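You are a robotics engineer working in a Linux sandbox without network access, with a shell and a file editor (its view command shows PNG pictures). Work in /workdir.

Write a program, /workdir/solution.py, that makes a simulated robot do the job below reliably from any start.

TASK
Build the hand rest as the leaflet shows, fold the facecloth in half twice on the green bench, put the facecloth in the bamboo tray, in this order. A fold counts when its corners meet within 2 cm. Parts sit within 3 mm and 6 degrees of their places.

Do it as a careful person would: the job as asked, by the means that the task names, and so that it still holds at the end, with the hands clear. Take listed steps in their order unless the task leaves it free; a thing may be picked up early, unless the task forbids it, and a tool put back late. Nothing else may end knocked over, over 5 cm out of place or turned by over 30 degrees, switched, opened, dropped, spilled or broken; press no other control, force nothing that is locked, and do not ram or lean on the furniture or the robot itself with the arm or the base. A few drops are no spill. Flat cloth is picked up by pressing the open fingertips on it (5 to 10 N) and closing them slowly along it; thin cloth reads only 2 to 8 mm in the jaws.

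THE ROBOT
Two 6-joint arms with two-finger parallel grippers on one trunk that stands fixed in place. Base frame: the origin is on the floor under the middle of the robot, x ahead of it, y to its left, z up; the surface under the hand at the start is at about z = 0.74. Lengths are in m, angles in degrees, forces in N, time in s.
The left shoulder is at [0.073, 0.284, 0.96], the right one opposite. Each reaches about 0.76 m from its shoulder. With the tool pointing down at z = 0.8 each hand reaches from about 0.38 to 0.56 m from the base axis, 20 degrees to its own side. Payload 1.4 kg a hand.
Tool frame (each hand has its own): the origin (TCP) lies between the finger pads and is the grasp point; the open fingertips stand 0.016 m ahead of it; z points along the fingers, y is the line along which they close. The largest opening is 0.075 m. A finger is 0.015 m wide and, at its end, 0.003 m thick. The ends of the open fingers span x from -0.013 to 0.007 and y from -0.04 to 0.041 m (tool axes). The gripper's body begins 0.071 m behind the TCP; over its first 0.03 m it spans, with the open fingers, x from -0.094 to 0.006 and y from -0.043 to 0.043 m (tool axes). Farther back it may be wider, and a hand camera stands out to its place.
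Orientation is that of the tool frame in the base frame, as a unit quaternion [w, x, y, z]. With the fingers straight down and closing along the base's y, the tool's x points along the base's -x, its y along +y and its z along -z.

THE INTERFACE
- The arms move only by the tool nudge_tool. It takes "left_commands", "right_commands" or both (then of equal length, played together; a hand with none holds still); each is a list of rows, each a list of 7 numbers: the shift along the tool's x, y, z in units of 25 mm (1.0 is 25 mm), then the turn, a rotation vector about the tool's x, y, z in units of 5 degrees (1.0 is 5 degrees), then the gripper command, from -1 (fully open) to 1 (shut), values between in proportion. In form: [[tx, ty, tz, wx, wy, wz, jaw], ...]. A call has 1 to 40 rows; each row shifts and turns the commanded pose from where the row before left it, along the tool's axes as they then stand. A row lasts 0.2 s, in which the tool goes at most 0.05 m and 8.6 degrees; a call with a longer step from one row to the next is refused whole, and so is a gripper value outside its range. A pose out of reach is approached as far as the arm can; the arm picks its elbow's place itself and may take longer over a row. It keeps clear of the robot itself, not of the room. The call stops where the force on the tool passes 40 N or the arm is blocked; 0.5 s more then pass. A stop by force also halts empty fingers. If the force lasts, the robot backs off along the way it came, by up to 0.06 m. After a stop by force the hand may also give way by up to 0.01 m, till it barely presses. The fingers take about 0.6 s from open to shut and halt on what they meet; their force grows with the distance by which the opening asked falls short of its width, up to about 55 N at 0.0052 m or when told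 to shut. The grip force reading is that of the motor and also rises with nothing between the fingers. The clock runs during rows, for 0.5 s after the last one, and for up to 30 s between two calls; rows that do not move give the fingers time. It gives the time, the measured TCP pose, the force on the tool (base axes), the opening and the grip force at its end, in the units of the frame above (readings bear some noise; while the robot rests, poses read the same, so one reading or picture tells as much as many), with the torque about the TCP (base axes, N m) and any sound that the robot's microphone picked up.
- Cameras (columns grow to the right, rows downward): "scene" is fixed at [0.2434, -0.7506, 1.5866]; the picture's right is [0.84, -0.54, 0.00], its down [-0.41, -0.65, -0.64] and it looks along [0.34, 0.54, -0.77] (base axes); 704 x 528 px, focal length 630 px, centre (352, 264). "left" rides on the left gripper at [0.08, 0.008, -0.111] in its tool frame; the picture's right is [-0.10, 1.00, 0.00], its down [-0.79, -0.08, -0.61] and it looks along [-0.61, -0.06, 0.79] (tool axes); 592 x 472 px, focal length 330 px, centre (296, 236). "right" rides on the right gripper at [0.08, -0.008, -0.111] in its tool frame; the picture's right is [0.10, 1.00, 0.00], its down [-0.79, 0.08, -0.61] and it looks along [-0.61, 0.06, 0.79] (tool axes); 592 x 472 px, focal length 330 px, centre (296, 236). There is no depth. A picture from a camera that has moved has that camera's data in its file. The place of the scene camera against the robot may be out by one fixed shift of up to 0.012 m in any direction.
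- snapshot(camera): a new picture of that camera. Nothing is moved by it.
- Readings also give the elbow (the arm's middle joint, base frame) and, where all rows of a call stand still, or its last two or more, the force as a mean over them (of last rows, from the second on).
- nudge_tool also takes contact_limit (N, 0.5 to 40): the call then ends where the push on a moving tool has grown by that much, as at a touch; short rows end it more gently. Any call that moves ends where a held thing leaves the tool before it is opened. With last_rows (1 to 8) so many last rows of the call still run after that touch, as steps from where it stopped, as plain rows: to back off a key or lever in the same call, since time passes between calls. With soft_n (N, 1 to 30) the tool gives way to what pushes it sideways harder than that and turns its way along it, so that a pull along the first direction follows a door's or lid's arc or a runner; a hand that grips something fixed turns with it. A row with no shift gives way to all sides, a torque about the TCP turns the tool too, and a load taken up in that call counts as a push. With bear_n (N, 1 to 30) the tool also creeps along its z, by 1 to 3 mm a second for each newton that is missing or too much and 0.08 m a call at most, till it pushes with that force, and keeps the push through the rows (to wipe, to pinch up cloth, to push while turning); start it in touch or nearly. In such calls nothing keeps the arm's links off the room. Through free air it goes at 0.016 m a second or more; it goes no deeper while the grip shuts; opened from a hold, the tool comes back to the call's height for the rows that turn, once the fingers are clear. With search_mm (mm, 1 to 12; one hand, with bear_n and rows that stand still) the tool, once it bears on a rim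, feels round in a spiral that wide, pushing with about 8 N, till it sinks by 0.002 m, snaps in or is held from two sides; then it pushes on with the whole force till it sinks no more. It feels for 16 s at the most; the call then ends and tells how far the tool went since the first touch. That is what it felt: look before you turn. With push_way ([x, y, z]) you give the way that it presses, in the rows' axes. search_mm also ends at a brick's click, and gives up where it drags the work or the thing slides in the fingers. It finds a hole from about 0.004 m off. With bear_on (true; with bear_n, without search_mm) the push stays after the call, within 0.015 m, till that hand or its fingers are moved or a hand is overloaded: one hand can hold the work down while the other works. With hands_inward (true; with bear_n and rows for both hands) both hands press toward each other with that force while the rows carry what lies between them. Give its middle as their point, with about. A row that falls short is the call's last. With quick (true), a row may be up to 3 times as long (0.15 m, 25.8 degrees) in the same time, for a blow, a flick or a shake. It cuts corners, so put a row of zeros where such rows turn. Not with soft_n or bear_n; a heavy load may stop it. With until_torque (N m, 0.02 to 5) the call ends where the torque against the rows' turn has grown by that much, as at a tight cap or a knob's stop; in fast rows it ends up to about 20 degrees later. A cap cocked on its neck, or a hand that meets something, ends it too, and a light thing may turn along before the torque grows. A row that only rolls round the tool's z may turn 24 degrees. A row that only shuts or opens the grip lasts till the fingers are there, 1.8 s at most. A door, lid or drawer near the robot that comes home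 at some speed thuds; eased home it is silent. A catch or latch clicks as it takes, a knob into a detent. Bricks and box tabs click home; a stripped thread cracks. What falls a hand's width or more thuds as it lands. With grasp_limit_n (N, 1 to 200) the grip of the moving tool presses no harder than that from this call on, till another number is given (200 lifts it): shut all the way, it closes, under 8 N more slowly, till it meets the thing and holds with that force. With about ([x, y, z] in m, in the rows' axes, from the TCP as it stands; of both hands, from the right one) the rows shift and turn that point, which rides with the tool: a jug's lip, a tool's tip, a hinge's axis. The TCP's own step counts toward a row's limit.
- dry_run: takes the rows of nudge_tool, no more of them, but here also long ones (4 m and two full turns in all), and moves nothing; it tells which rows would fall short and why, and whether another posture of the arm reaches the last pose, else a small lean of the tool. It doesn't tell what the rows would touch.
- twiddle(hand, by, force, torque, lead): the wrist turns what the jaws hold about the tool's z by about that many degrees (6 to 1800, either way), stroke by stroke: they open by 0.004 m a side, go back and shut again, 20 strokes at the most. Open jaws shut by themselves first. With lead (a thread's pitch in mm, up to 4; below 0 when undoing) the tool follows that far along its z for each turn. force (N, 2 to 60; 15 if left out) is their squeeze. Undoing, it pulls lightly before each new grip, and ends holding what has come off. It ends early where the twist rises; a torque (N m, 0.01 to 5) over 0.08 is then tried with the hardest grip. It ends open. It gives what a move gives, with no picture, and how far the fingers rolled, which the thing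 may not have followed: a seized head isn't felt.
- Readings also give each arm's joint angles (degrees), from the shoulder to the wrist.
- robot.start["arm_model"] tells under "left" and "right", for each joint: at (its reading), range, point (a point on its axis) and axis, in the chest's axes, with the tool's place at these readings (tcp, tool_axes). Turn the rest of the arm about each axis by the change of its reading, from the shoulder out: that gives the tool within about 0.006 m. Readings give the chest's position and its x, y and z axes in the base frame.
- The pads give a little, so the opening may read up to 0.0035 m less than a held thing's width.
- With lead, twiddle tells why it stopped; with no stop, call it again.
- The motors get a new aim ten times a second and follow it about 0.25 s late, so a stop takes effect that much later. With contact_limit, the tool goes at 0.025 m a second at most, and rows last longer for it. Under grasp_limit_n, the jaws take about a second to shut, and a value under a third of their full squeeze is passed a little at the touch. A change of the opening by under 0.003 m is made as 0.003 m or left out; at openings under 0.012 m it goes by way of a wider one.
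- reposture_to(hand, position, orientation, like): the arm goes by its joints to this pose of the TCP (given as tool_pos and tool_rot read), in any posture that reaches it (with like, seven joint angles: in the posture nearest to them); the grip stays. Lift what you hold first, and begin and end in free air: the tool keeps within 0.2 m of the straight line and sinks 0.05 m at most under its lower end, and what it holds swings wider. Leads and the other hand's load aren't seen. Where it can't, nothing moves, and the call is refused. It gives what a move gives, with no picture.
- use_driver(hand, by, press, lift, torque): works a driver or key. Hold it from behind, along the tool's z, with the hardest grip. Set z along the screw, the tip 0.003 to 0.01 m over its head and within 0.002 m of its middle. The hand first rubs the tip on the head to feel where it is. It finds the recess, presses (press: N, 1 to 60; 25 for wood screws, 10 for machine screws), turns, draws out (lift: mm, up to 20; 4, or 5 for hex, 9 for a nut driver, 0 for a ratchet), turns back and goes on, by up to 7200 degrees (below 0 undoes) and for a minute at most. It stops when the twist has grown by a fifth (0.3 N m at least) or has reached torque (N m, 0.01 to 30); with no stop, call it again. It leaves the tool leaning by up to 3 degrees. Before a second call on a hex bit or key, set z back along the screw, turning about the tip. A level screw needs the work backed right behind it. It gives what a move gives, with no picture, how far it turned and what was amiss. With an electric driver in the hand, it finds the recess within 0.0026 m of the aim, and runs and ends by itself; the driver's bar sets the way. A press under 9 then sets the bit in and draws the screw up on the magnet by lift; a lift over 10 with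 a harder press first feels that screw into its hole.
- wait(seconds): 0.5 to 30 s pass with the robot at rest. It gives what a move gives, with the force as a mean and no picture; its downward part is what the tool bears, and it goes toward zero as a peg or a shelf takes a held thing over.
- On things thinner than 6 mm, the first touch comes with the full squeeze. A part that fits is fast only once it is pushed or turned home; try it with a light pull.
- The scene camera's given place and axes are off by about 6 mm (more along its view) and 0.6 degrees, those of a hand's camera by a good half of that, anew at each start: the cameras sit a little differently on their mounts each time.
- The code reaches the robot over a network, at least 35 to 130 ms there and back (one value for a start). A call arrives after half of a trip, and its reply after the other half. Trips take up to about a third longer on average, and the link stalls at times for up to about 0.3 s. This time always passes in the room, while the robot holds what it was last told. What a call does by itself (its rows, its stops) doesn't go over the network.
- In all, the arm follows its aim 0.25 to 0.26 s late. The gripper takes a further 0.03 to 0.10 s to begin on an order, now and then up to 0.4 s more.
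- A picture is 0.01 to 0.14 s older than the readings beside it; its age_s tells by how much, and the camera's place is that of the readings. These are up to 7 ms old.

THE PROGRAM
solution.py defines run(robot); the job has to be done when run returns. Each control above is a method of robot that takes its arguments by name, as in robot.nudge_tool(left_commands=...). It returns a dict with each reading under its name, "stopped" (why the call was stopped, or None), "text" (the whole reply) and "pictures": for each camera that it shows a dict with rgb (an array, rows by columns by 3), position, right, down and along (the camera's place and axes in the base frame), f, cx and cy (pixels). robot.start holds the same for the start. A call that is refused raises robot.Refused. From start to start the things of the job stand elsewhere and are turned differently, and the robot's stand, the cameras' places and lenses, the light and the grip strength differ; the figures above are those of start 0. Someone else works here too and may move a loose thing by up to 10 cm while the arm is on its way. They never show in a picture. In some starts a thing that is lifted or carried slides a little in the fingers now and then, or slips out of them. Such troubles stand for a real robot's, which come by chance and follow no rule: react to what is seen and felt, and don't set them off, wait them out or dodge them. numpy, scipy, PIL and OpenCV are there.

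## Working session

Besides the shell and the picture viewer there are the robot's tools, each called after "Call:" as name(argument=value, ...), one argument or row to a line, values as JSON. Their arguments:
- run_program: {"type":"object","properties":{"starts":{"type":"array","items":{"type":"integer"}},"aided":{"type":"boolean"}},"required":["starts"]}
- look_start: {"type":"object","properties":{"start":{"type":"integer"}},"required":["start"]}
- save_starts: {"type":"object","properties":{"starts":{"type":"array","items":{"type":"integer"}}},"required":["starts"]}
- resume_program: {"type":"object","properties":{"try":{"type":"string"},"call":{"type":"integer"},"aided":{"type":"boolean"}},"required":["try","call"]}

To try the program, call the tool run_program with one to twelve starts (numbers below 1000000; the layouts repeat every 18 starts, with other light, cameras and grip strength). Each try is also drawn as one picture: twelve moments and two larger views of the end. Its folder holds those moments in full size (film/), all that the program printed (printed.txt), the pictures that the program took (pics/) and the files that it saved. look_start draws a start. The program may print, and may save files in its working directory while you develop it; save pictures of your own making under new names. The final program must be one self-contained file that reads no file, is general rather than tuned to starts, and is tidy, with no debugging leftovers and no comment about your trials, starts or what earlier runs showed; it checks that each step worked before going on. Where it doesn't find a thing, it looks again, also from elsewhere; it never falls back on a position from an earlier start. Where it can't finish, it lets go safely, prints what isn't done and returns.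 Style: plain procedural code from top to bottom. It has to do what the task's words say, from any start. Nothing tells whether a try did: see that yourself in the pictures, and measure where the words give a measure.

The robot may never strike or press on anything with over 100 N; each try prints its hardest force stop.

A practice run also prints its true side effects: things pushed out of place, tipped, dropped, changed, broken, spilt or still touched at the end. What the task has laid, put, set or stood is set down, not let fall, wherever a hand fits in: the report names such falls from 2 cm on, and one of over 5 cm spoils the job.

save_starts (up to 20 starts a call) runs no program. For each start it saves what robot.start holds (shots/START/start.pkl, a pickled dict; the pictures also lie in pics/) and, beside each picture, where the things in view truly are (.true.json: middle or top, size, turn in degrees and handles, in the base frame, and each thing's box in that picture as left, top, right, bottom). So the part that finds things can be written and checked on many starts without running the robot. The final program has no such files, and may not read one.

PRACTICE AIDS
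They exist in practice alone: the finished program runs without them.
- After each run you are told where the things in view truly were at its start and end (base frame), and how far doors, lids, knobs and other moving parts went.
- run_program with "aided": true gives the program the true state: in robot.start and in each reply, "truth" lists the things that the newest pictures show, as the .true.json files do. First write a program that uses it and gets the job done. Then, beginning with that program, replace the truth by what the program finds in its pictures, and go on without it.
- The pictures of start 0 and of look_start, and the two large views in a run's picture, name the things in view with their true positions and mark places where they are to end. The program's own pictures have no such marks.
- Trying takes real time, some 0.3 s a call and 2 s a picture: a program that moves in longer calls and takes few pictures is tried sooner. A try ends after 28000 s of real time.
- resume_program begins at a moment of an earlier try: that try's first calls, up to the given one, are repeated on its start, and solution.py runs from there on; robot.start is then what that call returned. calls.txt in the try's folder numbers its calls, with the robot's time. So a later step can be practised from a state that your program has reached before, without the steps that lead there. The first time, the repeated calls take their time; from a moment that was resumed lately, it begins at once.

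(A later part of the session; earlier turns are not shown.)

```bash
cd /workdir; cat src/a_base.py
```

```text
import cv2
import numpy as np
from scipy import ndimage
from scipy.optimize import least_squares
from scipy.spatial.transform import Rotation

UP = np.array([0.0, 0.0, 1.0])
HANDS = ("left", "right")
MAX_OPENING = 0.075
TIP = 0.016
S = {}


class Unfinished(Exception):
    """A step that could not be brought about."""


# ---------------------------------------------------------------- geometry

def unit(v):
    v = np.asarray(v, float)
    return v / max(np.linalg.norm(v), 1e-12)


def wrap(angle, period=360.0):
    return (angle + period / 2) % period - period / 2


def way(heading):
    return np.array([np.cos(np.radians(heading)), np.sin(np.radians(heading)), 0.0])


def heading_of(v):
    return float(np.degrees(np.arctan2(v[1], v[0])))


def turn(axis, degrees):
    return Rotation.from_rotvec(unit(axis) * np.radians(degrees)).as_matrix()


def ramp(value, zero, one):
    return np.clip((value - zero) / (one - zero), 0, 1)


def rotvec(R):
    return Rotation.from_matrix(R).as_rotvec()


def frame(R, p):
    T = np.eye(4)
    T[:3, :3] = R
    T[:3, 3] = p
    return T


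def inverse(T):
    return frame(T[:3, :3].T, -T[:3, :3].T @ T[:3, 3])


def apply(T, points):
    return np.asarray(points, float) @ T[:3, :3].T + T[:3, 3]


def shifted(T, v):
    return frame(T[:3, :3], T[:3, 3] + v)


def nudge(x):
    """The pose for a shift and a rotation vector."""
    return frame(Rotation.from_rotvec(x[3:]).as_matrix(), x[:3])


def offset(A, B):
    """The shift and rotation vector, in A's axes, that lead to B."""
    D = inverse(A) @ B
    return np.concatenate([D[:3, 3], rotvec(D[:3, :3])])


def spread(*sizes):
    """Covariance of a pose from its three shifts (m) and three turns (degrees)."""
    return np.diag((np.concatenate([sizes[:3], np.radians(sizes[3:])]) + 1e-7) ** 2)


def blend(A, B, s):
    R = A[:3, :3] @ Rotation.from_rotvec(s * rotvec(A[:3, :3].T @ B[:3, :3])).as_matrix()
    return frame(R, (1 - s) * A[:3, 3] + s * B[:3, 3])


def down_pose(p, heading, pitch=0.0, roll=0.0):
    """Fingers down, camera looking along heading; pitch swings the tips that way, roll to its left."""
    ahead, left = way(heading), way(heading + 90)
    R = np.column_stack([-ahead, left, -UP])
    return frame(turn(ahead, roll) @ turn(left, -pitch) @ R, p)


# ---------------------------------------------------------------- arm model

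def read_arm_model(start):
    chest = frame(np.array(start["chest axes"]).T, start["chest position"])
    S["arm"] = {}
    for hand in HANDS:
        model = start["arm_model"][hand]
        P, A, at = apply(chest, model["point"]), np.array(model["axis"]), model["at"]
        wrist = P[5] + A[5] * np.dot(P[6] - P[5], A[5])
        upper, fore = P[3] - P[1], P[4] - P[3]
        bend = np.degrees(np.arccos(np.dot(unit(upper), unit(fore))))
        S["arm"][hand] = dict(
            base=np.array([P[0][0], P[0][1], P[1][2]]), offset=np.linalg.norm((P[1] - P[0])[:2]),
            links=[np.linalg.norm(v) for v in (upper, fore, wrist - P[4])],
            wrist=np.array(model["tool_axes"]) @ (wrist - apply(chest, model["tcp"])),
            kink=at[3] - bend, range=np.array(model["range"])[[0, 1, 3, 4, 5, 6]], sign=A[0][2])


def joints(hand, T):
    """Joint angles for a tool pose and the length by which the arm could still stretch."""
    arm = S["arm"][hand]
    l1, l2, l3 = arm["links"]
    z = T[:3, 2]
    w = apply(T, arm["wrist"]) - arm["base"]
    azimuth = heading_of(w)
    out, side = way(azimuth), way(azimuth + 90)
    slope = np.arctan2(z @ out, z[2]) % (2 * np.pi)
    r = w @ out - arm["offset"] - l3 * np.sin(slope)
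    h = w[2] - l3 * np.cos(slope)
    d = np.hypot(r, h)
    bend = np.arccos(np.clip((d * d - l1 * l1 - l2 * l2) / (2 * l1 * l2), -1, 1))
    q2 = np.degrees(np.arctan2(r, h) - np.arctan2(l2 * np.sin(bend), l1 + l2 * np.cos(bend)))
    q3 = np.degrees(bend) + arm["kink"]
    q5 = 90 - np.degrees(np.arcsin(np.clip(z @ side, -1, 1))) * arm["sign"]
    y0 = unit(side - z * (z @ side))
    q6 = np.degrees(np.arctan2(np.cross(y0, T[:3, 1]) @ z, y0 @ T[:3, 1])) * arm["sign"]
    return np.array([azimuth * arm["sign"], q2, q3, np.degrees(slope) - q2 - q3, q5, q6]), l1 + l2 - d


def tool_at(hand, q):
    """The tool pose for these joint angles."""
    arm = S["arm"][hand]
    out, side = way(q[0] * arm["sign"]), way(q[0] * arm["sign"] + 90)
    slopes = np.radians([q[1], q[1] + q[2] - arm["kink"], q[1] + q[2] + q[3]])
    links = np.outer(np.sin(slopes), out) + np.outer(np.cos(slopes), UP)
    swing = np.radians(90 - q[4]) * arm["sign"]
    z = np.cos(swing) * links[2] + np.sin(swing) * side
    y = turn(z, q[5] * arm["sign"]) @ unit(side - z * (z @ side))
    R = np.column_stack([np.cross(y, z), y, z])
    return frame(R, arm["base"] + arm["offset"] * out + arm["links"] @ links - R @ arm["wrist"])


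def joint_axes(hand, T):
    """A point on each joint's axis and its direction, with the tool at T."""
    arm = S["arm"][hand]
    l1, l2, l3 = arm["links"]
    q = joints(hand, T)[0]
    out, side = way(q[0] * arm["sign"]), way(q[0] * arm["sign"] + 90)
    link = lambda angle: np.sin(np.radians(angle)) * out + np.cos(np.radians(angle)) * UP
    shoulder, wrist = arm["base"] + arm["offset"] * out, apply(T, arm["wrist"])
    last = link(q[1] + q[2] + q[3])
    points = [arm["base"], shoulder, shoulder + l1 * link(q[1]), wrist - l3 * last, wrist, wrist]
    return np.array(points), np.array([UP, side, side, side, np.cross(side, last), T[:3, 2]])


def bent(hand, T, angles):
    """The tool's pose once the joints have turned on by these angles (radians)."""
    points, axes = joint_axes(hand, T)
    for point, R in zip(points[::-1], Rotation.from_rotvec(axes * angles[:, None]).as_matrix()[::-1]):
        T = frame(R, point - R @ point) @ T
    return T


# ---------------------------------------------------------------- moving

def take(reply):
    S["now"] = reply
    return reply


def pose(hand):
    w, x, y, z = S["now"][hand + "_tool_rot"]
    return frame(Rotation.from_quat([x, y, z, w]).as_matrix(), S["now"][hand + "_tool_pos"])


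def opening(hand):
    return S["now"][hand + "_opening"]


def jaw_value(width):
    return float(np.clip(1 - 2 * width / MAX_OPENING, -1, 1))


def row(A, B, width):
    D = inverse(A) @ B
    return [*map(float, D[:3, 3] / 0.025), *map(float, np.degrees(rotvec(D[:3, :3])) / 5), jaw_value(width)]


def play(paths, widths=None, **options):
    """Run each hand through its list of commanded poses, one a row."""
    rows = {}
    for hand, path in paths.items():
        asked = np.broadcast_to((widths or {}).get(hand, S["jaw"][hand]), len(path))
        rows[hand] = [row(A, B, w) for A, B, w in zip([S["aim"][hand]] + list(path), path, asked)]
        S["jaw"][hand] = float(asked[-1])
    count = len(next(iter(rows.values())))
    for i in range(0, count, 40):
        reply = take(S["robot"].nudge_tool(**{h + "_commands": r[i:i + 40] for h, r in rows.items()}, **options))
        reply["short"] = "out of reach" in reply["text"]
        if reply["stopped"] or reply["short"]:
            log_cut(reply)  #dev
            break
    for hand, path in paths.items():
        S["aim"][hand] = pose(hand) if reply["stopped"] or reply["short"] or options.get("bear_n") else path[-1]
    return reply


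def route(legs, speed, spin=30.0):
    """For each hand, poses along straight legs through its goals, in step with each other and eased at both ends."""
    knots = {hand: [S["aim"][hand]] + list(goals) for hand, goals in legs.items()}
    times = np.max([[max(np.linalg.norm(B[:3, 3] - A[:3, 3]) / speed, np.degrees(np.linalg.norm(offset(A, B)[3:])) / spin, 1e-6)
                     for A, B in zip(poses, poses[1:])] for poses in knots.values()], axis=0)
    ends = np.concatenate([[0], np.cumsum(times)])
    n = int(np.ceil(ends[-1] / 0.2)) + 2
    steps = np.minimum(np.minimum(np.arange(n) + 1, n - np.arange(n)), 2.0) ** 1.3
    stages = np.interp(np.cumsum(steps) / steps.sum() * ends[-1], ends, np.arange(len(ends)) - 1e-9)
    return {hand: [blend(poses[int(s)], poses[int(s) + 1], s % 1) for s in stages] for hand, poses in knots.items()}


def sweep(hand, A, B):
    """Poses from A to B with the joints turning evenly."""
    a, b = joints(hand, A)[0], joints(hand, B)[0]
    return [tool_at(hand, a + s * (b - a)) for s in np.linspace(0, 1, int(np.abs(b - a).max() / 8) + 3)[1:-1]] + [B]


def move(hand, *goals, speed=0.18, width=None, **options):
    return play(route({hand: goals}, speed), None if width is None else {hand: width}, **options)


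def set_jaws(hand, width, rows=1, **options):
    widths = np.linspace(S["jaw"][hand], width, rows + 1)[1:]
    return play({hand: [S["aim"][hand]] * rows}, {hand: widths}, **options)


def begin(robot):
    S.clear()
    S["robot"] = robot
    take(robot.start)
    read_arm_model(robot.start)
    S["aim"] = {hand: pose(hand) for hand in HANDS}
    S["jaw"] = {hand: MAX_OPENING for hand in HANDS}
```

```bash
cd /workdir; cat src/i_handle.py
```

```text
# ---------------------------------------------------------------- handling the cloth

SIDE = 0.298
STIFFNESS = np.array([80.0, 80.0, 80.0, 10.0, 10.0, 10.0])
QUARTERS = np.array([[-1, -1, 0], [1, -1, 0], [1, 1, 0], [-1, 1, 0]]) / 2
PINCH_WIDTH, PINCH_DEPTH, INSET = 0.04, 0.026, 0.022
SIDES = dict(left=(1, 3, 2), right=(-1, 0, 1))


def tips(T):
    return apply(T, [0, 0, TIP])


def leaning(hand, p, heading, pitch=0.0):
    """The fingertips at p, the tool leaning outward as little as the arm needs."""
    outward = heading_of(p - S["arm"][hand]["base"])
    upright = down_pose(p, outward + np.clip(wrap(heading - outward), -105, 105), pitch)[:3, :3]
    options = [turn(way(outward - 90), lean) @ upright for lean in [*range(0, 61, 2), *range(-2, -21, -2)]]
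    return max((frame(R, p - TIP * R[:, 2]) for R in options), key=lambda T: min(slack(hand, T), 6.0))


def strain(hand, points):
    """How awkward it is for a hand to have its fingertips on the bench at these places."""
    r = np.linalg.norm((np.asarray(points) - S["arm"][hand]["base"])[..., :2], axis=-1)
    lean = np.maximum(r - 0.47, 0) * 215
    return lean ** 2 / 30 + 3000 * np.maximum(0.26 - r, 0) + 3000 * np.maximum(0.23 - np.asarray(points)[..., 0], 0)


def crowding(points):
    """Cost of cloth at these places (the last but one axis) for lying off the free bench or near other things."""
    at = cells(points)
    local = np.abs(apply(inverse(tray()), points)[..., :2]) - np.array(TRAY_SIZE[:2]) / 2
    rest = np.abs(apply(inverse(seat_pose(BRIDGE)), points)[..., :2]) - np.array(SIZE["bridge"][:2]) / 2
    inside = sample(cv2.distanceTransform(S["free"], cv2.DIST_L2, 3) * MAP_STEP, at, nearest=True)
    lacks = [0.025 - inside, 0.05 - sample(S["distance"], at), 0.035 - local.max(-1), 0.08 - rest.max(-1)]
    return 5000 * np.maximum(lacks, 0).max(-1).sum(0) + 60 * (inside == 0).sum(-1)


def squares():
    """Corners of many places for the spread cloth (near right, far right, far left, near left) and the cost of each."""
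    xs, ys, yaws = (a.ravel() for a in np.meshgrid(np.arange(0.3, 0.56, 0.01), np.arange(-0.2, 0.5, 0.01), np.arange(-45, 11, 5)))
    turns = Rotation.from_rotvec(np.outer(np.radians(yaws), UP)).as_matrix()
    corners = np.einsum("nij,kj->nki", turns, SIDE * QUARTERS) + np.column_stack([xs, ys, 0 * xs + CLOTH_Z])[:, None]
    cost = crowding(np.concatenate([corners + s * (np.roll(corners, 1, 1) - corners) for s in (0, 0.25, 0.5, 0.75)], 1))
    return corners, cost + strain("right", corners[:, :2]).sum(1) + strain("left", corners[:, 2:]).sum(1)


def four_corners(cloth):
    """The outline's outermost points along the two crossed lines on which it is longest, counterclockwise."""
    reach = cloth["outline"] @ np.array([way(heading) for heading in range(0, 360, 2)]).T
    first = reach.max(0).reshape(4, -1).sum(0).argmax()
    return cloth["outline"][reach.argmax(0)[first::45]]


def room_for(T, width):
    """How far the gripper at T keeps from the bench and all that stands on it."""
    at = apply(T, gripper_points(width))
    return min(clearance(at, obstacles()), (sample(S["distance"], cells(at)) + 0.2 * (at[:, 2] - BENCH_Z)).min() - 0.025)


def plan_pinch(hand, spot, closings, beside=None, width=PINCH_WIDTH, tilt=3.0):
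    """Cost and pose of the best way to set one fingertip over spot and the other, lower one outside it on the bench.
    closings: headings from the outer finger to the inner one, each with its cost; beside: the other hand's pose."""
    plans = []
    for closing, extra in closings:
        p = np.array([*spot[:2], BENCH_Z]) + width / 2 * (np.sin(np.radians(tilt)) * UP - np.cos(np.radians(tilt)) * way(closing))
        for heading in (closing + 90, closing - 90):
            for pitch in range(-25, 41, 5):
                R = turn(way(closing - 90), tilt) @ down_pose(p, heading, pitch)[:3, :3]
                T = frame(R, p - TIP * R[:, 2])
                reach = min(slack(hand, T), slack(hand, shifted(T, 0.06 * UP)) + 3)
                plans.append((extra + abs(pitch) + 15 * max(0, 8 - reach) + 0.03 * abs(joints(hand, T)[0][5]), T))
    best = (np.inf, None)
    for cost, T in sorted(plans, key=lambda plan: plan[0]):
        if cost < best[0]:
            room = room_for(shifted(T, 0.017 * UP), width + 0.01)
            if beside is not None:
                room = min(room, *[apart({hand: shifted(T, lift * UP), other(hand): beside}) - 0.008 for lift in (0, 0.07)])
            best = min(best, (cost + 1e4 * max(0, 0.012 - room), T), key=lambda plan: plan[0])
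    return best


def plan_corner(hand, corner, inward, swing, leeway=10, beside=None, tilt=3.0):
    """A pinch at a corner that closes about this many degrees off the way inward."""
    spot = corner + (PINCH_DEPTH + 0.005 * abs(swing) / 45) * inward
    closings = [(heading_of(inward) + swing + d, d * d / 60) for d in range(-leeway, leeway + 1, 10) if abs(swing + d) < 56]
    return plan_pinch(hand, spot, closings, beside, tilt=tilt)


def apart(poses):
    """The gap between the two arms."""
    clouds = []
    for hand, T in poses.items():
        links = joint_axes(hand, T)[0]
        parts = (apply(T, OPEN_GRIPPER), 0.012), (walk(links[2:5], 0.03)[0], 0.05), (walk(links[1:3], 0.03)[0], 0.08)
        clouds.append(np.vstack([np.column_stack([points, np.full(len(points), radius)]) for points, radius in parts]))
    a, b = clouds
    return (np.linalg.norm(a[:, None, :3] - b[:, :3], axis=2) - a[:, None, 3] - b[:, 3]).min()


def hover(hand, T):
    """Go above a pinch and look."""
    above = leaning(hand, tips(T) + 0.07 * UP, heading_of(-T[:3, 0]))
    travel(hand, shifted(T, 0.07 * UP) if slack(hand, shifted(T, 0.07 * UP)) > 0 else above, width=MAX_OPENING, speed=0.25)
    return look(hand)


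def outermost(view, p, inward, reach=0.05):
    """The cloth's outermost point near p in this picture; None if the cloth does not end there."""
    cloth = cloth_in(chart(view))
    if not cloth:
        return None
    off = cloth["outline"] - p
    best = cloth["outline"][(off @ inward + 0.25 * np.linalg.norm(off, axis=1) + 9 * (np.linalg.norm(off, axis=1) > reach)).argmin()]
    return best if np.linalg.norm(best - p) < reach - 0.005 else None


def pressing(hand, force):
    """The command under which the soft arm presses this much harder with its fingertips, without sliding."""
    points, axes = joint_axes(hand, pose(hand))
    torques = (np.cross(tips(pose(hand)) - points, -force * UP) * axes).sum(1)
    return bent(hand, S["aim"][hand], torques / STIFFNESS)


def push(hand):
    return S["now"][hand + "_contact_force"][2]


def pinch(hand, T, inward, width=PINCH_WIDTH, force=7.0, draw=0.3):
    """Press the open fingertips on the cloth, close them slowly and lift a little; True if cloth is held.
    The hand goes inward by draw times the width meanwhile, and sinks so that the outer finger stays on the bench."""
    closing = T[:3, 1] * np.sign(T[:3, 1] @ inward)
    slide = width * (draw * closing * [1, 1, 0] - closing[2] / 2 * UP)
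    S["jaw"][hand] = width
    for height in (0.025, 0.012, 0.010):
        if height > 0.01 or np.linalg.norm((tips(here(hand)) - tips(T))[:2]) > 0.002:
            correct(hand, shifted(T, height * UP))
    if np.linalg.norm(tips(here(hand)) - tips(T)) > 0.03:
        return False
    free = push(hand)
    for step in ((tips(here(hand)) - tips(T))[2] + 0.002, 0.006, 0.006, 0.006, 0.006):
        before = pose(hand)[2, 3]
        move(hand, shifted(S["aim"][hand], -step * UP), speed=0.04)
        vlog('  touch', mm(tips(here(hand)) - tips(T)), S['now'][hand + '_contact_force'])  #dev
        if push(hand) > max(free, 0) + 1.5 and before - pose(hand)[2, 3] < step - 0.003:
            break
    light, touched = S["aim"][hand], pose(hand)
    move(hand, pressing(hand, max(force - push(hand), 2.0)), speed=0.04)
    vlog('  press', mm(tips(here(hand)) - tips(T)), S['now'][hand + '_contact_force'])  #dev
    stages = np.linspace(0, 1, 8)[1:]
    play({hand: [shifted(S["aim"][hand], s * slide) for s in stages]}, {hand: width * (1 - stages)})
    set_jaws(hand, 0.0)
    log('  shut', hand, mm(tips(here(hand)) - tips(T)), S['now'][hand + '_contact_force'], opening(hand))  #dev
    if opening(hand) < 0.003 and closing[2] < 0.12:
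        feel_bench(hand, BENCH_Z + 0.001)
    eased = shifted(light, pose(hand)[:3, 3] - touched[:3, 3])
    move(hand, eased, shifted(eased, 0.01 * UP), speed=0.05)
    return holds_cloth(hand)


def holds_cloth(hand):
    return opening(hand) > 0.001


def let_go(hands, onward=(0, 0, 0), sweep_by=0.015):
    """Open the fingers and lift them off the cloth; onward: the way in which the held edge is to fall."""
    aims = {hand: true_pose(hand, S["aim"][hand]) for hand in hands}
    aside = {hand: T[:3, 1] * np.sign(T[:3, 1] @ onward) for hand, T in aims.items()}

    def moved(hand, more=0.0):
        shift = 0.02 * aside[hand] * [1, 1, aside[hand][2] > 0] + more
        return reading_for(hand, within_reach(hand, shifted(aims[hand], shift)))
    paths = route({hand: [moved(hand)] for hand in hands}, 0.04)
    play(paths, {hand: np.maximum(np.linspace(0.012, 0.04, len(path)), S["jaw"][hand]) for hand, path in paths.items()})
    play(route({hand: [moved(hand, sweep_by * np.array(onward) + z * UP) for z in (0.02, 0.065)] for hand in hands}, 0.07))
    for hand in hands:
        rise(hand, aims[hand][2, 3] + 0.04 - here(hand)[2, 3])


def carry(paths, speed=0.1):
    """Take the fingertips of each hand through its places, each with the tool's heading and pitch; True if all went well."""
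    reply = play(route({hand: [reading_for(hand, leaning(hand, *stop)) for stop in path] for hand, path in paths.items()}, speed))
    arrived = all(np.linalg.norm(tips(here(hand)) - path[-1][0]) < 0.035 for hand, path in paths.items())
    return arrived and not reply["stopped"] and all(map(holds_cloth, paths))


def set_down(hands):
    """Lower what is held to the bench where the hands are, and let it go."""
    for _ in range(2):
        places = {hand: tips(here(hand)) for hand in hands}
        if any(holds_cloth(hand) and p[2] > CLOTH_Z + 0.03 for hand, p in places.items()):
            carry({hand: [([max(p[0], 0.26), p[1], CLOTH_Z + 0.02], facing(hand))] for hand, p in places.items()})
    let_go(hands)


def facing(hand):
    """The heading of a hand's tool, were it stood upright."""
    R = here(hand)[:3, :3]
    return heading_of(-Rotation.align_vectors([-UP], [R[:, 2]])[0].as_matrix() @ R[:, 0])


def target_for(corners):
    """The square to spread the cloth on, as a place for each of its corners."""
    places, cost = S["squares"]
    options = [(cost + 1500 * ((places - np.roll(corners, -k, 0)) ** 2).sum((1, 2)), k) for k in range(4)]
    total, k = min(options, key=lambda option: option[0].min())
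    log('target', places[total.argmin()].mean(0)[:2], 'cost', round(cost[total.argmin()]), 'of', round(cost.min()))  #dev
    return np.roll(places[total.argmin()], k, 0)


def seize(hand, corner, inward, swings, leeway=10, beside=None):
    """Find a corner of the cloth from above and pinch it, trying each swing in turn.
    Gives where this hand saw the corner, or None if it holds nothing."""
    for swing, (force, tilt) in zip(swings, ((7, 3), (9, 6), (9, 1))):
        cost, T = plan_corner(hand, corner, inward, swing, leeway, beside, tilt)
        if cost < 90:
            seen = outermost(hover(hand, T), corner, inward)
            log('  seize', hand, corner[:2], None if seen is None else mm(seen - corner)[:2])  #dev
            if seen is None:
                break
            if pinch(hand, shifted(T, seen - corner), inward, force=force):
                return seen
            corner = seen
            let_go([hand])
    return None


def pull(hand, corner, inward, goal):
    """Pinch the cloth at a corner and draw that along the bench to goal."""
    park(other(hand))
    log('pull', hand, corner[:2], '->', goal[:2])  #dev
    seen = seize(hand, corner, inward, (0, 30, -30), 40)
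    if seen is not None:
        start, end = tips(here(hand)), goal + seen - corner + 0.016 * inward + 0.012 * UP
        carry({hand: [(start + (end - start) * [s, s, 1], facing(hand)) for s in (0.1, 0.4, 0.7, 1.0)]})
        let_go([hand])


def axes_of(corners):
    """The directions ahead and to the left along the sides of a four-cornered piece."""
    ahead, left = corners[1] + corners[2] - corners[0] - corners[3], corners[2] + corners[3] - corners[0] - corners[1]
    ahead = unit(unit(ahead) + np.cross(unit(left), UP))
    return ahead, np.cross(UP, ahead)


def in_order(corners):
    """The corners as near right, far right, far left and near left."""
    return max((np.roll(corners, k, 0) for k in range(4)), key=lambda c: axes_of(c)[0] @ way(-20))


def plan_pair(corners):
    """Cost of pinching the two near corners from the front, and the right hand's pose for it."""
    ahead, left = axes_of(corners)
    guess = leaning("right", corners[0] + INSET * left, heading_of(left), 20)
    first, T = plan_corner("left", corners[3], unit(ahead - left), 45, 10, guess)
    second, T = plan_corner("right", corners[0], unit(ahead + left), -45, 10, T)
    log('pair', round(first), round(second), 'yaw', round(heading_of(ahead)))  #dev
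    return first + second, T


def seize_pair(corners, swings):
    """Pinch both near corners; gives where each hand saw its own, or None with both hands empty."""
    ahead, left = axes_of(corners)
    seen, beside = {}, plan_pair(corners)[1]
    park("right")
    for hand, (side, near, _) in SIDES.items():
        seen[hand] = seize(hand, corners[near], unit(ahead - side * left), side * np.array(swings), 10, beside)
        beside = here(hand)
        if seen[hand] is None:
            let_go(list(seen))
            return None
    return seen


def hang_and_lay(corners, square):
    """Lift the cloth by its near corners till it hangs free, and lay it out on the square."""
    seen = seize_pair(corners, (45, 0, -45))
    if not seen:
        return
    ahead, left = axes_of(square)
    width = min(np.linalg.norm(corners[0] - corners[3]) + 0.01, SIDE) - 2 * INSET - 0.004
    rise, lay = {}, {}
    for hand, (side, near, _) in SIDES.items():
        start, heading = tips(here(hand)), facing(hand)
        middle = square.mean(0) + side * width / 2 * left + (seen[hand] - corners[near]) * [0.5, 0.5, 0]
        turned = wrap(heading_of(left * np.sign(here(hand)[:3, 1] @ (ahead - side * left))) + 180 - heading)
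        pitch = -10 * side * np.sign(way(heading + turned) @ left)
        top = middle - 0.185 * ahead + 0.305 * UP
        rise[hand] = [(start + (top - start) * [s ** 2, s ** 2, s], heading + s * turned, pitch) for s in np.linspace(0, 1, 7)[1:]]
        lay[hand] = [(middle + s * ahead + z * UP, heading + turned, pitch)
                     for s, z in ((-0.165, 0.265), (-0.11, 0.225), (-0.04, 0.165), (0.03, 0.105), (0.09, 0.045), (0.135, 0.008))]
        log('  turn', hand, round(heading), round(turned))  #dev
    if carry(rise, 0.12) or any(map(holds_cloth, HANDS)) and tips(here("left"))[2] > CLOTH_Z + 0.15:
        if carry(lay, 0.1):
            return let_go(HANDS, ahead)
    set_down(HANDS)


def is_flat(cloth, corners):
    sides = np.linalg.norm(corners - np.roll(corners, 1, 0), axis=1)
    diagonals = np.linalg.norm(corners[:2] - corners[2:], axis=1) / np.sqrt(2)
    size = np.sqrt(cloth["area"])
    log('shape', (sides * 1000).round(), (diagonals * 1000).round(), 'area', round(size * 1000))  #dev
    return size > SIDE - 0.014 and sides.min() > size - 0.018 and diagonals.min() > size - 0.014


def spread_out(cloth):
    """One step toward a flat cloth; gives the place where it then lies, or None if it is ready to be folded."""
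    corners = in_order(four_corners(cloth))
    flat, handy = is_flat(cloth, corners), plan_pair(corners)[0] < 80
    if handy and flat and strain("right", corners[1]) + strain("left", corners[2]) < 50:
        return None
    if handy and np.linalg.norm(corners[0] - corners[3]) > 0.21:
        square = S["squares"][0][S["squares"][1].argmin()]
        hang_and_lay(corners, square)
        return square.mean(0)
    goals = target_for(corners)
    outward = np.array([unit(p - corners.mean(0)) for p in corners])
    need = (((goals - corners) * outward).sum(1) + 0.5 * np.linalg.norm(goals - corners, axis=1)) * [1, 0.3, 0.3, 1]
    k = need.argmax()
    pull(min(HANDS, key=lambda hand: strain(hand, [corners[k], goals[k]]).sum() + 100 * (hand != nearest_hand(cloth["middle"]))),
         corners[k], -outward[k], goals[k])
    return (cloth["middle"] + goals.mean(0)) / 2


def fold_over(onward, marks, pitches):
    """Take the held edge over in an arc and set it on the opposite one.
    marks: for each hand the corner to meet, the way inward there, and the fingertips' place from that corner."""
    starts, headings = {hand: tips(here(hand)) for hand in marks}, {hand: facing(hand) for hand in marks}
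    ends = {hand: corner + grip for hand, (corner, _, grip) in marks.items()}

    def arc(degrees):
        return {hand: [(starts[hand] + (ends[hand] - starts[hand]) * (1 - np.cos(a)) / 2 + 0.075 * np.sin(a) * UP, headings[hand], pitches[hand])
                       for a in np.radians(degrees)] for hand in marks}
    if not carry(arc([15, 35, 60, 85, 110]), 0.08):
        return set_down(list(marks))
    for hand, (corner, inward, grip) in marks.items():
        seen = outermost(look(hand), corner, inward, 0.06)
        log('  mark', hand, None if seen is None else mm(seen - corner)[:2], opening(hand))  #dev
        ends[hand] = ends[hand] if seen is None else seen + grip
    if not carry(arc([130, 150, 170]), 0.07):
        return set_down(list(marks))
    for _ in range(2):
        play(route({hand: [shifted(S["aim"][hand], ends[hand] - tips(here(hand)))] for hand in marks}, 0.04))
    log('  miss', [(mm(ends[hand] - tips(here(hand))).tolist(), opening(hand)) for hand in marks])  #dev
    cshow('over')  #dev
    let_go(list(marks), onward)


def first_fold(cloth):
    """Take the near corners over onto the far ones."""
    corners = in_order(four_corners(cloth))
    ahead, left = axes_of(corners)
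    seen = seize_pair(corners, (45, 45, 35))
    if seen:
        cshow('pinched')  #dev
        marks = {hand: (corners[far], -unit(ahead + side * left), 0.009 * UP - (INSET - 0.006) * ahead - (side * (INSET - 0.003) + 0.006) * left) for hand, (side, _, far) in SIDES.items()}
        fold_over(ahead, marks, {hand: -10 * side * np.sign(way(facing(hand)) @ left) for hand, (side, _, _) in SIDES.items()})


def box_of(cloth):
    """The corners of the least rectangle round the cloth, in order."""
    box = cv2.boxPoints(cv2.minAreaRect(cloth["outline"][:, :2].astype(np.float32))).astype(float)
    box = np.column_stack([box, np.full(4, CLOTH_Z)])
    return in_order(box if np.cross(box[1] - box[0], box[2] - box[1])[2] > 0 else box[::-1])


def second_fold(cloth):
    """Take the left end of the folded strip over onto its right end."""
    corners, hand = box_of(cloth), "left"
    ahead, left = axes_of(corners)
    park(other(hand))
    T = plan_pinch(hand, corners[2] - 0.065 * ahead - 0.028 * left, [(heading_of(-left), 0)], width=0.046, tilt=12)[1]
    seen = outermost(hover(hand, T), corners[2], -unit(ahead + left))
    log('  end', None if seen is None else mm(seen - corners[2]))  #dev
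    if seen is None:
        return
    if not pinch(hand, shifted(T, seen - corners[2]), -left, 0.046, 8, 0.45):
        return let_go([hand])
    cshow('pinched')  #dev
    fold_over(-left, {hand: (corners[1], unit(left - ahead), 0.016 * UP - 0.061 * ahead + 0.023 * left)}, {hand: 0})


def seize_packet(hand, cloth, tilt, depth=0.034, width=0.052):
    """Pinch all layers of the folded cloth at its open right side; gives the way inward from it, or None."""
    corners = box_of(cloth)
    ahead, left = axes_of(corners)
    spot = corners[1] - 0.07 * ahead
    cost, T = plan_pinch(hand, spot + depth * left, [(heading_of(left), 0)], width=width, tilt=tilt)
    near = cloth_in(chart(hover(hand, T), BENCH_Z + 0.006))
    if not near:
        return None
    off = near["outline"] - spot
    aside, deep = off @ ahead, off @ left
    front = deep[(np.abs(aside) < 0.02) & (np.abs(deep) < 0.05)]
    log('  packet', hand, round(cost), len(front) and mm([front.min(), aside.min(), aside.max()]))  #dev
    if len(front) and pinch(hand, shifted(T, front.min() * left), left, width, 8, 0.45):
        return left
    return let_go([hand])


def lay_packet(hand, inward, middle, onward, heading):
    """Lift the held packet till it hangs, take it over and lay it out round middle, drawing it the way onward."""
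    start, base = tips(here(hand)), S["arm"][hand]["base"]
    top = start + 0.03 * inward
    top = top - max(0, np.linalg.norm((top - base)[:2]) - 0.5) * unit((top - base) * [1, 1, 0]) + 0.165 * UP
    path = [(start + (top - start) * [s, s, s], facing(hand)) for s in (0.25, 0.5, 0.75, 1.0)]
    ok = carry({hand: path}, 0.08)
    log('  lifted', opening(hand)); cshow('hang')  #dev
    ok = carry({hand: [(middle + s * onward + z * UP, heading) for s, z in ((-0.095, 0.155), (-0.075, 0.125), (-0.045, 0.095), (-0.01, 0.06), (0.025, 0.03), (0.047, 0.012))]}, 0.07)
    log('  laid', opening(hand))  #dev
    let_go([hand], onward, 0.005)
```

```bash
cd /workdir; cat src/h_cloth.py src/z_dev.py; cat exp/e17.py
```

```text
# ---------------------------------------------------------------- seeing the cloth and the free bench

CLOTH_Z = BENCH_Z + 0.004
MAP_LOW, MAP_HIGH, MAP_STEP = np.array([-0.05, -0.55]), np.array([0.95, 0.95]), 0.0025
UNSEEN, OTHER, GREEN, PINK = range(4)


def colours(view):
    """Each pixel's class: the bench's green, the cloth's pink or something else."""
    red, yellow, _ = np.moveaxis(tints(view["smooth"]), -1, 0)
    green = (red < -0.05) & (yellow - red > 0.21)
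    pink = (red > 0.14) & (red - 1.6 * yellow > 0.14)
    classes = np.select([pink, green], [PINK, GREEN], OTHER).astype(np.uint8)
    paint_boxes(classes, view, part_boxes(), OTHER)
    return classes * view["free"]


def chart(view, z=CLOTH_Z):
    """The picture's classes laid out on the bench."""
    _, pixels, seen = top_view(view, z, MAP_LOW, MAP_HIGH, MAP_STEP)
    return sample(colours(view), pixels, nearest=True) * seen


def cells(points):
    """The chart's column and row for places on the bench."""
    return ((np.asarray(points)[..., :2] - MAP_LOW) / MAP_STEP)[..., ::-1]


def places(columns_rows, z=CLOTH_Z):
    xy = MAP_LOW + MAP_STEP * np.asarray(columns_rows, float)[..., ::-1]
    return np.concatenate([xy, np.full_like(xy[..., :1], z)], -1)


def disc(radius):
    return cv2.getStructuringElement(cv2.MORPH_ELLIPSE, (2 * int(round(radius / MAP_STEP)) + 1,) * 2)


def cloth_in(classes):
    """The cloth in a chart: its cells, outline, area and middle, and the places where it runs out of sight."""
    pink = cv2.morphologyEx((classes == PINK).astype(np.uint8), cv2.MORPH_CLOSE, disc(0.0025))
    contours = cv2.findContours(pink, cv2.RETR_EXTERNAL, cv2.CHAIN_APPROX_NONE)[0]
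    contour = max(contours, key=cv2.contourArea, default=None)
    if contour is None or cv2.contourArea(contour) * MAP_STEP ** 2 < 0.003:
        return None
    mask = cv2.drawContours(np.zeros_like(pink), [contour], 0, 1, -1)
    outline = places(contour[:, 0])
    hidden = sample(cv2.dilate((classes == UNSEEN).astype(np.uint8), disc(0.005)), contour[:, 0], nearest=True) > 0
    return dict(mask=mask, outline=outline, area=mask.sum() * MAP_STEP ** 2, hidden=outline[hidden],
                middle=places(np.argwhere(mask).mean(0)[::-1]))


def lookout(hand, target, avoid=None):
    """A high pose from which the camera sees the bench round target as steeply and as freely as may be."""
    base, options = S["arm"][hand]["base"], []
    for swing in range(-90, 91, 30):
        for pitch in range(-30, 31, 10):
            for roll in range(-30, 31, 10):
                R = down_pose([0, 0, 0], heading_of(target - base) + swing, pitch, roll)
                ray = apply(R @ S["mount"][hand], unit([0, -0.27, 1])) - (R @ S["mount"][hand])[:3, 3]
                for distance in (0.55, 0.48):
                    T = shifted(R, target - distance * ray - (R @ S["mount"][hand])[:3, 3])
                    cost = np.degrees(np.arccos(-ray[2])) + 150 * (0.55 - distance) + 0.05 * abs(swing)
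                    cost += 20 * max(0, 6 - slack(hand, T)) + 500 * max(0, 0.2 - T[0, 3])
                    if avoid is not None:
                        cost += max(0, 60 - np.degrees(np.linalg.norm(offset(avoid, T)[3:])))
                    options.append((cost, T))
    return min(options, key=lambda option: option[0])[1]


def meet_tray(hand):
    """Calibrate the second hand on the tray, as far as it gets a good view of it."""
    for T in (vantage(hand, tray()[:3, 3], 0.40), lookout(hand, tray()[:3, 3]), vantage(hand, tray()[:3, 3], 0.46, 25)):
        travel(hand, T, width=MAX_OPENING, speed=0.25)
        view = look(hand)
        fit = see_tray(view, part_boxes(), need=0.8, tries=80)
        log('meet', hand, round(fit['share'], 2), fit['count'])  #dev
        note_bench(chart(view))
        if fit["good"]:
            return note_bamboo(view)


def nearest_hand(p):
    return min(HANDS, key=lambda hand: np.linalg.norm(p - S["arm"][hand]["base"]))


def survey(target=None):
    """Look from above, and elsewhere if need be, till the whole cloth is seen; gives the cloth."""
    spots = [np.array([x, y, CLOTH_Z]) for x, y in ((0.45, 0.2), (0.3, 0.55), (0.45, -0.15), (0.6, 0.45), (0.3, -0.5))]
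    classes, T, cloth, hand = None, None, None, None
    for _ in range(7):
        if target is None:
            guess = cloth_in(chart(view_of(S["robot"].snapshot(camera="scene")["pictures"]["scene"]))) if len(spots) == 5 else None
            spots = [guess["middle"]] * bool(guess) + spots if guess else spots
            target, classes = spots.pop(0), None
        if classes is None and (hand is None or hand != nearest_hand(target)):
            hand = nearest_hand(target)
            park(other(hand))
        T = lookout(hand, target, T)
        travel(hand, T, width=MAX_OPENING, speed=0.25)
        view = look(hand)
        see_tray(view, part_boxes(), need=0.8)
        new = chart(view)
        note_bench(new)
        cloth = cloth_in(new)
        classes = new if classes is None or (cloth and not len(cloth["hidden"])) else np.where(classes == UNSEEN, new, classes)
        cloth = cloth_in(classes)
        log('  survey', hand, cloth and (round(float(cloth['area']), 4), len(cloth['hidden']), cloth['middle'][:2]))  #dev
        if cloth and len(cloth["hidden"]) < 4:
            break
        target = cloth and (cloth["middle"] + cloth["hidden"].mean(0)) / 2
    if not cloth:
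        raise Unfinished("the facecloth was not found")
    S["cloth"] = cloth
    return cloth


def note_bench(classes):
    """Add a chart to what is known of the bench, and find what stands on it besides the tray."""
    S["bench"] = np.maximum(S["bench"], np.minimum(classes, GREEN))
    free = cv2.morphologyEx((S["bench"] == GREEN).astype(np.uint8), cv2.MORPH_CLOSE, disc(0.008))
    S["free"] = cv2.morphologyEx(free, cv2.MORPH_OPEN, disc(0.012))
    rest = np.zeros_like(free)
    if S["free"].any():
        cv2.fillConvexPoly(rest, cv2.convexHull(cv2.findNonZero(S["free"])), 1)
    corners = apply(tray(), ring(np.add(TRAY_SIZE[:2], 0.09), 0.02, 0)[0])
    cv2.fillConvexPoly(rest, np.round(cells(corners)).astype(np.int32), 0)
    rest[:int(cells([0.3, 0])[1])] = 0
    rest = cv2.morphologyEx(rest * (S["bench"] == OTHER) * (1 - free), cv2.MORPH_OPEN, disc(0.015))
    S["distance"] = cv2.distanceTransform(1 - rest, cv2.DIST_L2, 3) * MAP_STEP


def corners_of(cloth, arm=0.03):
    """The outline's corners in turn: place, inward direction, angle and index on the outline."""
    outline = walk(np.vstack([cloth["outline"], cloth["outline"][:1]]), 0.002)[0]
    outline = ndimage.gaussian_filter1d(outline, 1.0, axis=0, mode="wrap")
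    if np.cross(outline, np.roll(outline, -1, 0))[:, 2].sum() < 0:
        outline = outline[::-1]
    n = int(arm / 0.002)
    ahead, back = np.roll(outline, -n, 0) - outline, np.roll(outline, n, 0) - outline
    angles = np.degrees(np.arctan2(np.cross(ahead, back)[:, 2], (ahead * back).sum(1))) % 360
    peaks = np.flatnonzero((angles == ndimage.minimum_filter1d(angles, 2 * n, mode="wrap")) & (angles < 150))
    return outline, [dict(p=outline[k], inward=unit(unit(ahead[k]) + unit(back[k])), angle=angles[k], index=k) for k in peaks]


def sharp_corner(view, p):
    """The square corner of the cloth near p in this picture, where its two straight edges meet; None if there is none."""
    cloth = cloth_in(chart(view))
    if not cloth:
        return None
    outline, corners = corners_of(cloth)
    seen = np.linalg.norm(outline[:, None] - np.vstack([cloth["hidden"], [9, 9, 9]]), axis=2).min(1) > 0.004
    for corner in sorted(corners, key=lambda c: np.linalg.norm(c["p"] - p)):
        lines = []
        for sign in (1, -1):
            k = (corner["index"] + sign * np.arange(5, 35)) % len(outline)
            arc = outline[k[np.cumprod(seen[k]) > 0]]
            if len(arc) >= 8:
                along = np.linalg.svd(arc - arc.mean(0))[2][0]
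                lines.append((arc.mean(0), along * np.sign(along @ (arc[-1] - arc[0]))))
        if len(lines) == 2 and abs(lines[0][1] @ lines[1][1]) < 0.6 and np.linalg.norm(corner["p"] - p) < 0.05:
            (a, u), (b, v) = lines
            s = np.linalg.solve(np.column_stack([u, -v])[:2], (b - a)[:2])[0]
            return dict(corner, p=a + s * u, inward=unit(u + v))
    return None


# ---------------------------------------------------------------- dev only
import pickle, time, os
np.set_printoptions(precision=4, suppress=True, linewidth=200)
NAME = {'leg': 'brass leg', 'bridge': 'walnut bridge', 'cushion': 'wrist cushion'}

def truth(name, key='centre'):
    return [t for t in S.get('truth') or [] if t['name'] == NAME.get(name, name) and key in t]

def tframe(t): return frame(turn(UP, t['yaw']), t['centre'])

def log(*a):
    with open('log.txt', 'a') as f: print(f"[{S['now']['t']:6.1f}]", *a, file=f)

def slim(r): return {k: v for k, v in r.items() if k not in ('pictures', 'truth', 'arm_model')}

class Spy:
    def __init__(self, robot):
        self.r = robot; self.Refused = robot.Refused; self.start = robot.start; self.n = 0
        if 'arm_model' not in self.start:
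            self.start = dict(self.start, arm_model=pickle.load(open('/workdir/shots/0/start.pkl', 'rb'))['arm_model'])
    def snapshot(self, camera):
        r = self.r.snapshot(camera=camera); self.n += 1
        if 'truth' in r: S['truth'] = r['truth']
        import inspect as _inspect
        tag = S.pop('tag', None) or [f.function for f in _inspect.stack(0)[1:] if f.function not in ('look', 'snap', '<listcomp>', '<dictcomp>')][0]
        keep = {k: S[k] for k in S if k not in ('robot', 'now', 'truth', 'arm', 'views')}
        p = dict(r['pictures'][camera]); p['rgb'] = np.asarray(p['rgb'], np.uint8)
        pickle.dump(dict(pic=p, cam=camera, tag=tag, truth=r.get('truth'), now=slim(S['now']), S=keep), open(f'snap_{self.n:03d}_{camera}_{tag}.pkl', 'wb'))
        return r
    def __getattr__(self, name):
        def call(**kw):
            r = getattr(self.r, name)(**kw)
            with open('calls.pkl', 'ab') as f: pickle.dump(dict(name=name, kw=kw, reply=slim(r), aim=dict(S['aim'])), f)
            return r
        return call

def snap(cam, tag=''):
    S['tag'] = tag
    return S['robot'].snapshot(camera=cam)['pictures'][cam]

def dev_begin(robot):
    spy = Spy(robot); begin(spy); S['truth'] = robot.start.get('truth')

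def show(tag, hand):
    r = S['now']
    D = inverse(S['aim'][hand]) @ pose(hand)
    log(f"{tag:10s} {hand[0]} p={here(hand)[:3,3] if 'x' in S else pose(hand)[:3,3]} err={((pose(hand)[:3,3]-S['aim'][hand][:3,3])*1000).round(1)} rot={np.degrees(rotvec(D[:3,:3])).round(1)} F={r[hand+'_contact_force']} open={r[hand+'_opening']} ff={r[hand+'_finger_force']} stop={r['stopped']}")

def mm(x): return (np.array(x) * [1000, 1000, 1000, 57.3, 57.3, 57.3][:len(x)]).round(1)

def in_tray(kind):
    t = truth('bamboo tray')
    if not t: return []
    T = tframe(t[0])
    return [(mm(apply(inverse(T), p['centre'])).tolist(), round(wrap(p['yaw'] - t[0]['yaw'], 180)), p.get('tilt')) for p in truth(kind)]

def off_truth(kind, T):
    t = truth('bamboo tray')
    if not t or not truth(kind): return ''
    mine = apply(inverse(tray()), T[:3, 3])
    return 'err ' + str(mm(min((mine - apply(inverse(tframe(t[0])), p['centre']) for p in truth(kind)), key=np.linalg.norm)))

def cloth():
    t = truth('facecloth')
    return t[0] if t else None

def cshow(tag, cam='scene'):
    if not S.get('truth'): return
    snap(cam, tag); c = cloth()
    if c:
        C = np.array(c['own_corners'])
        log('TRUTH', tag, 'open', c.get('lies_open'), 'top', c.get('top_z'), (C * 1000).round().astype(int).tolist(), 'sides', (np.linalg.norm(C - np.roll(C, -1, 0), axis=1) * 1000).round().astype(int).tolist(), {k: v for k, v in c.items() if k not in ('name', 'box', 'corners', 'centre', 'top_z', 'own_corners', 'lies_open')} or '')
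    return c

def prepare(robot):
    dev_begin(robot); start_filter(S['robot'].start)
    S.update(loose=[], built={}, bamboo={}, bench=0, cloth=None)
    view = find_tray(S['robot'].start); note_parts(view); first = view['hand']
    note_bench(chart(view))
    park(first)
    meet_tray(other(first))
    return first

def log_cut(reply):
    import re
    why = re.findall(r'\(row \d+: ([^)]*)\)', reply['text'])[:1] or str(reply['stopped'])[:90]
    if 'force on the tool changed' not in str(why) and S.get('cut') != str(why)[:25] + str(int(reply['t'] / 8)):
        S['cut'] = str(why)[:25] + str(int(reply['t'] / 8)); log('  cut short:', why)

def revive(robot, folder, t=None):
    import glob
    dev_begin(robot)
    rs = [pickle.load(open(f, 'rb')) for f in sorted(glob.glob('/workdir/runs/' + folder + '/snap_*'))]
    r = [r for r in rs if r['now']['t'] <= S['now']['t'] + 0.3][-1]
    S.update(r['S']); S['truth'] = r['truth']

def vlog(*a):
    if S.get('verbose'): log(*a)

def next_params():
    L = open('/workdir/exp/queue.txt').read().splitlines()
    open('/workdir/exp/queue.txt', 'w').write('\n'.join(L[1:]))
    P = eval('dict(' + L[0] + ')'); revive(P.pop('robot', None) or S['pending'], P['src']); log('PARAMS', L[0])
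    return P

def run(robot):
    prepare(robot)
    c = survey()
    for k in range(9):
        S['squares'] = squares()
        cshow('state')
        where = spread_out(c)
        if where is None: break
        c = survey(where)
    else:
        return
    first_fold(c)
    cshow('folded')
    c = survey(c['middle'] + 0.07 * way(-20))
    log('BOX', mm(np.linalg.norm(box_of(c) - np.roll(box_of(c), 1, 0), axis=1)[:2]), round(c['area'], 4))
    second_fold(c)
    cshow('folded')
    n = int(os.getcwd().split('start')[1])
    for k in range(4):
        c = survey(c['middle'] + 0.07 * way(-110) * (k == 0))
        log('BOX', mm(np.linalg.norm(box_of(c) - np.roll(box_of(c), 1, 0), axis=1)[:2]), round(c['area'], 4))
        if k == 3 or c['area'] > 0.029: break
        park('left')
        tilt, depth, width = [(20, 0.034, 0.052), (30, 0.034, 0.056), (40, 0.030, 0.058)][(n + k) % 3]
        inward = seize_packet('right', c, tilt, depth, width)
        if inward is None: continue
        cshow('pinched')
        rise('right', 0.025); S['tag'] = 'peek'; look('right'); log('  peek', opening('right'))
        lay_packet('right', inward, c['middle'] * [1, 1, 0] + BENCH_Z * UP, -inward, facing('right'))
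        cshow('tilt%d' % tilt)
```

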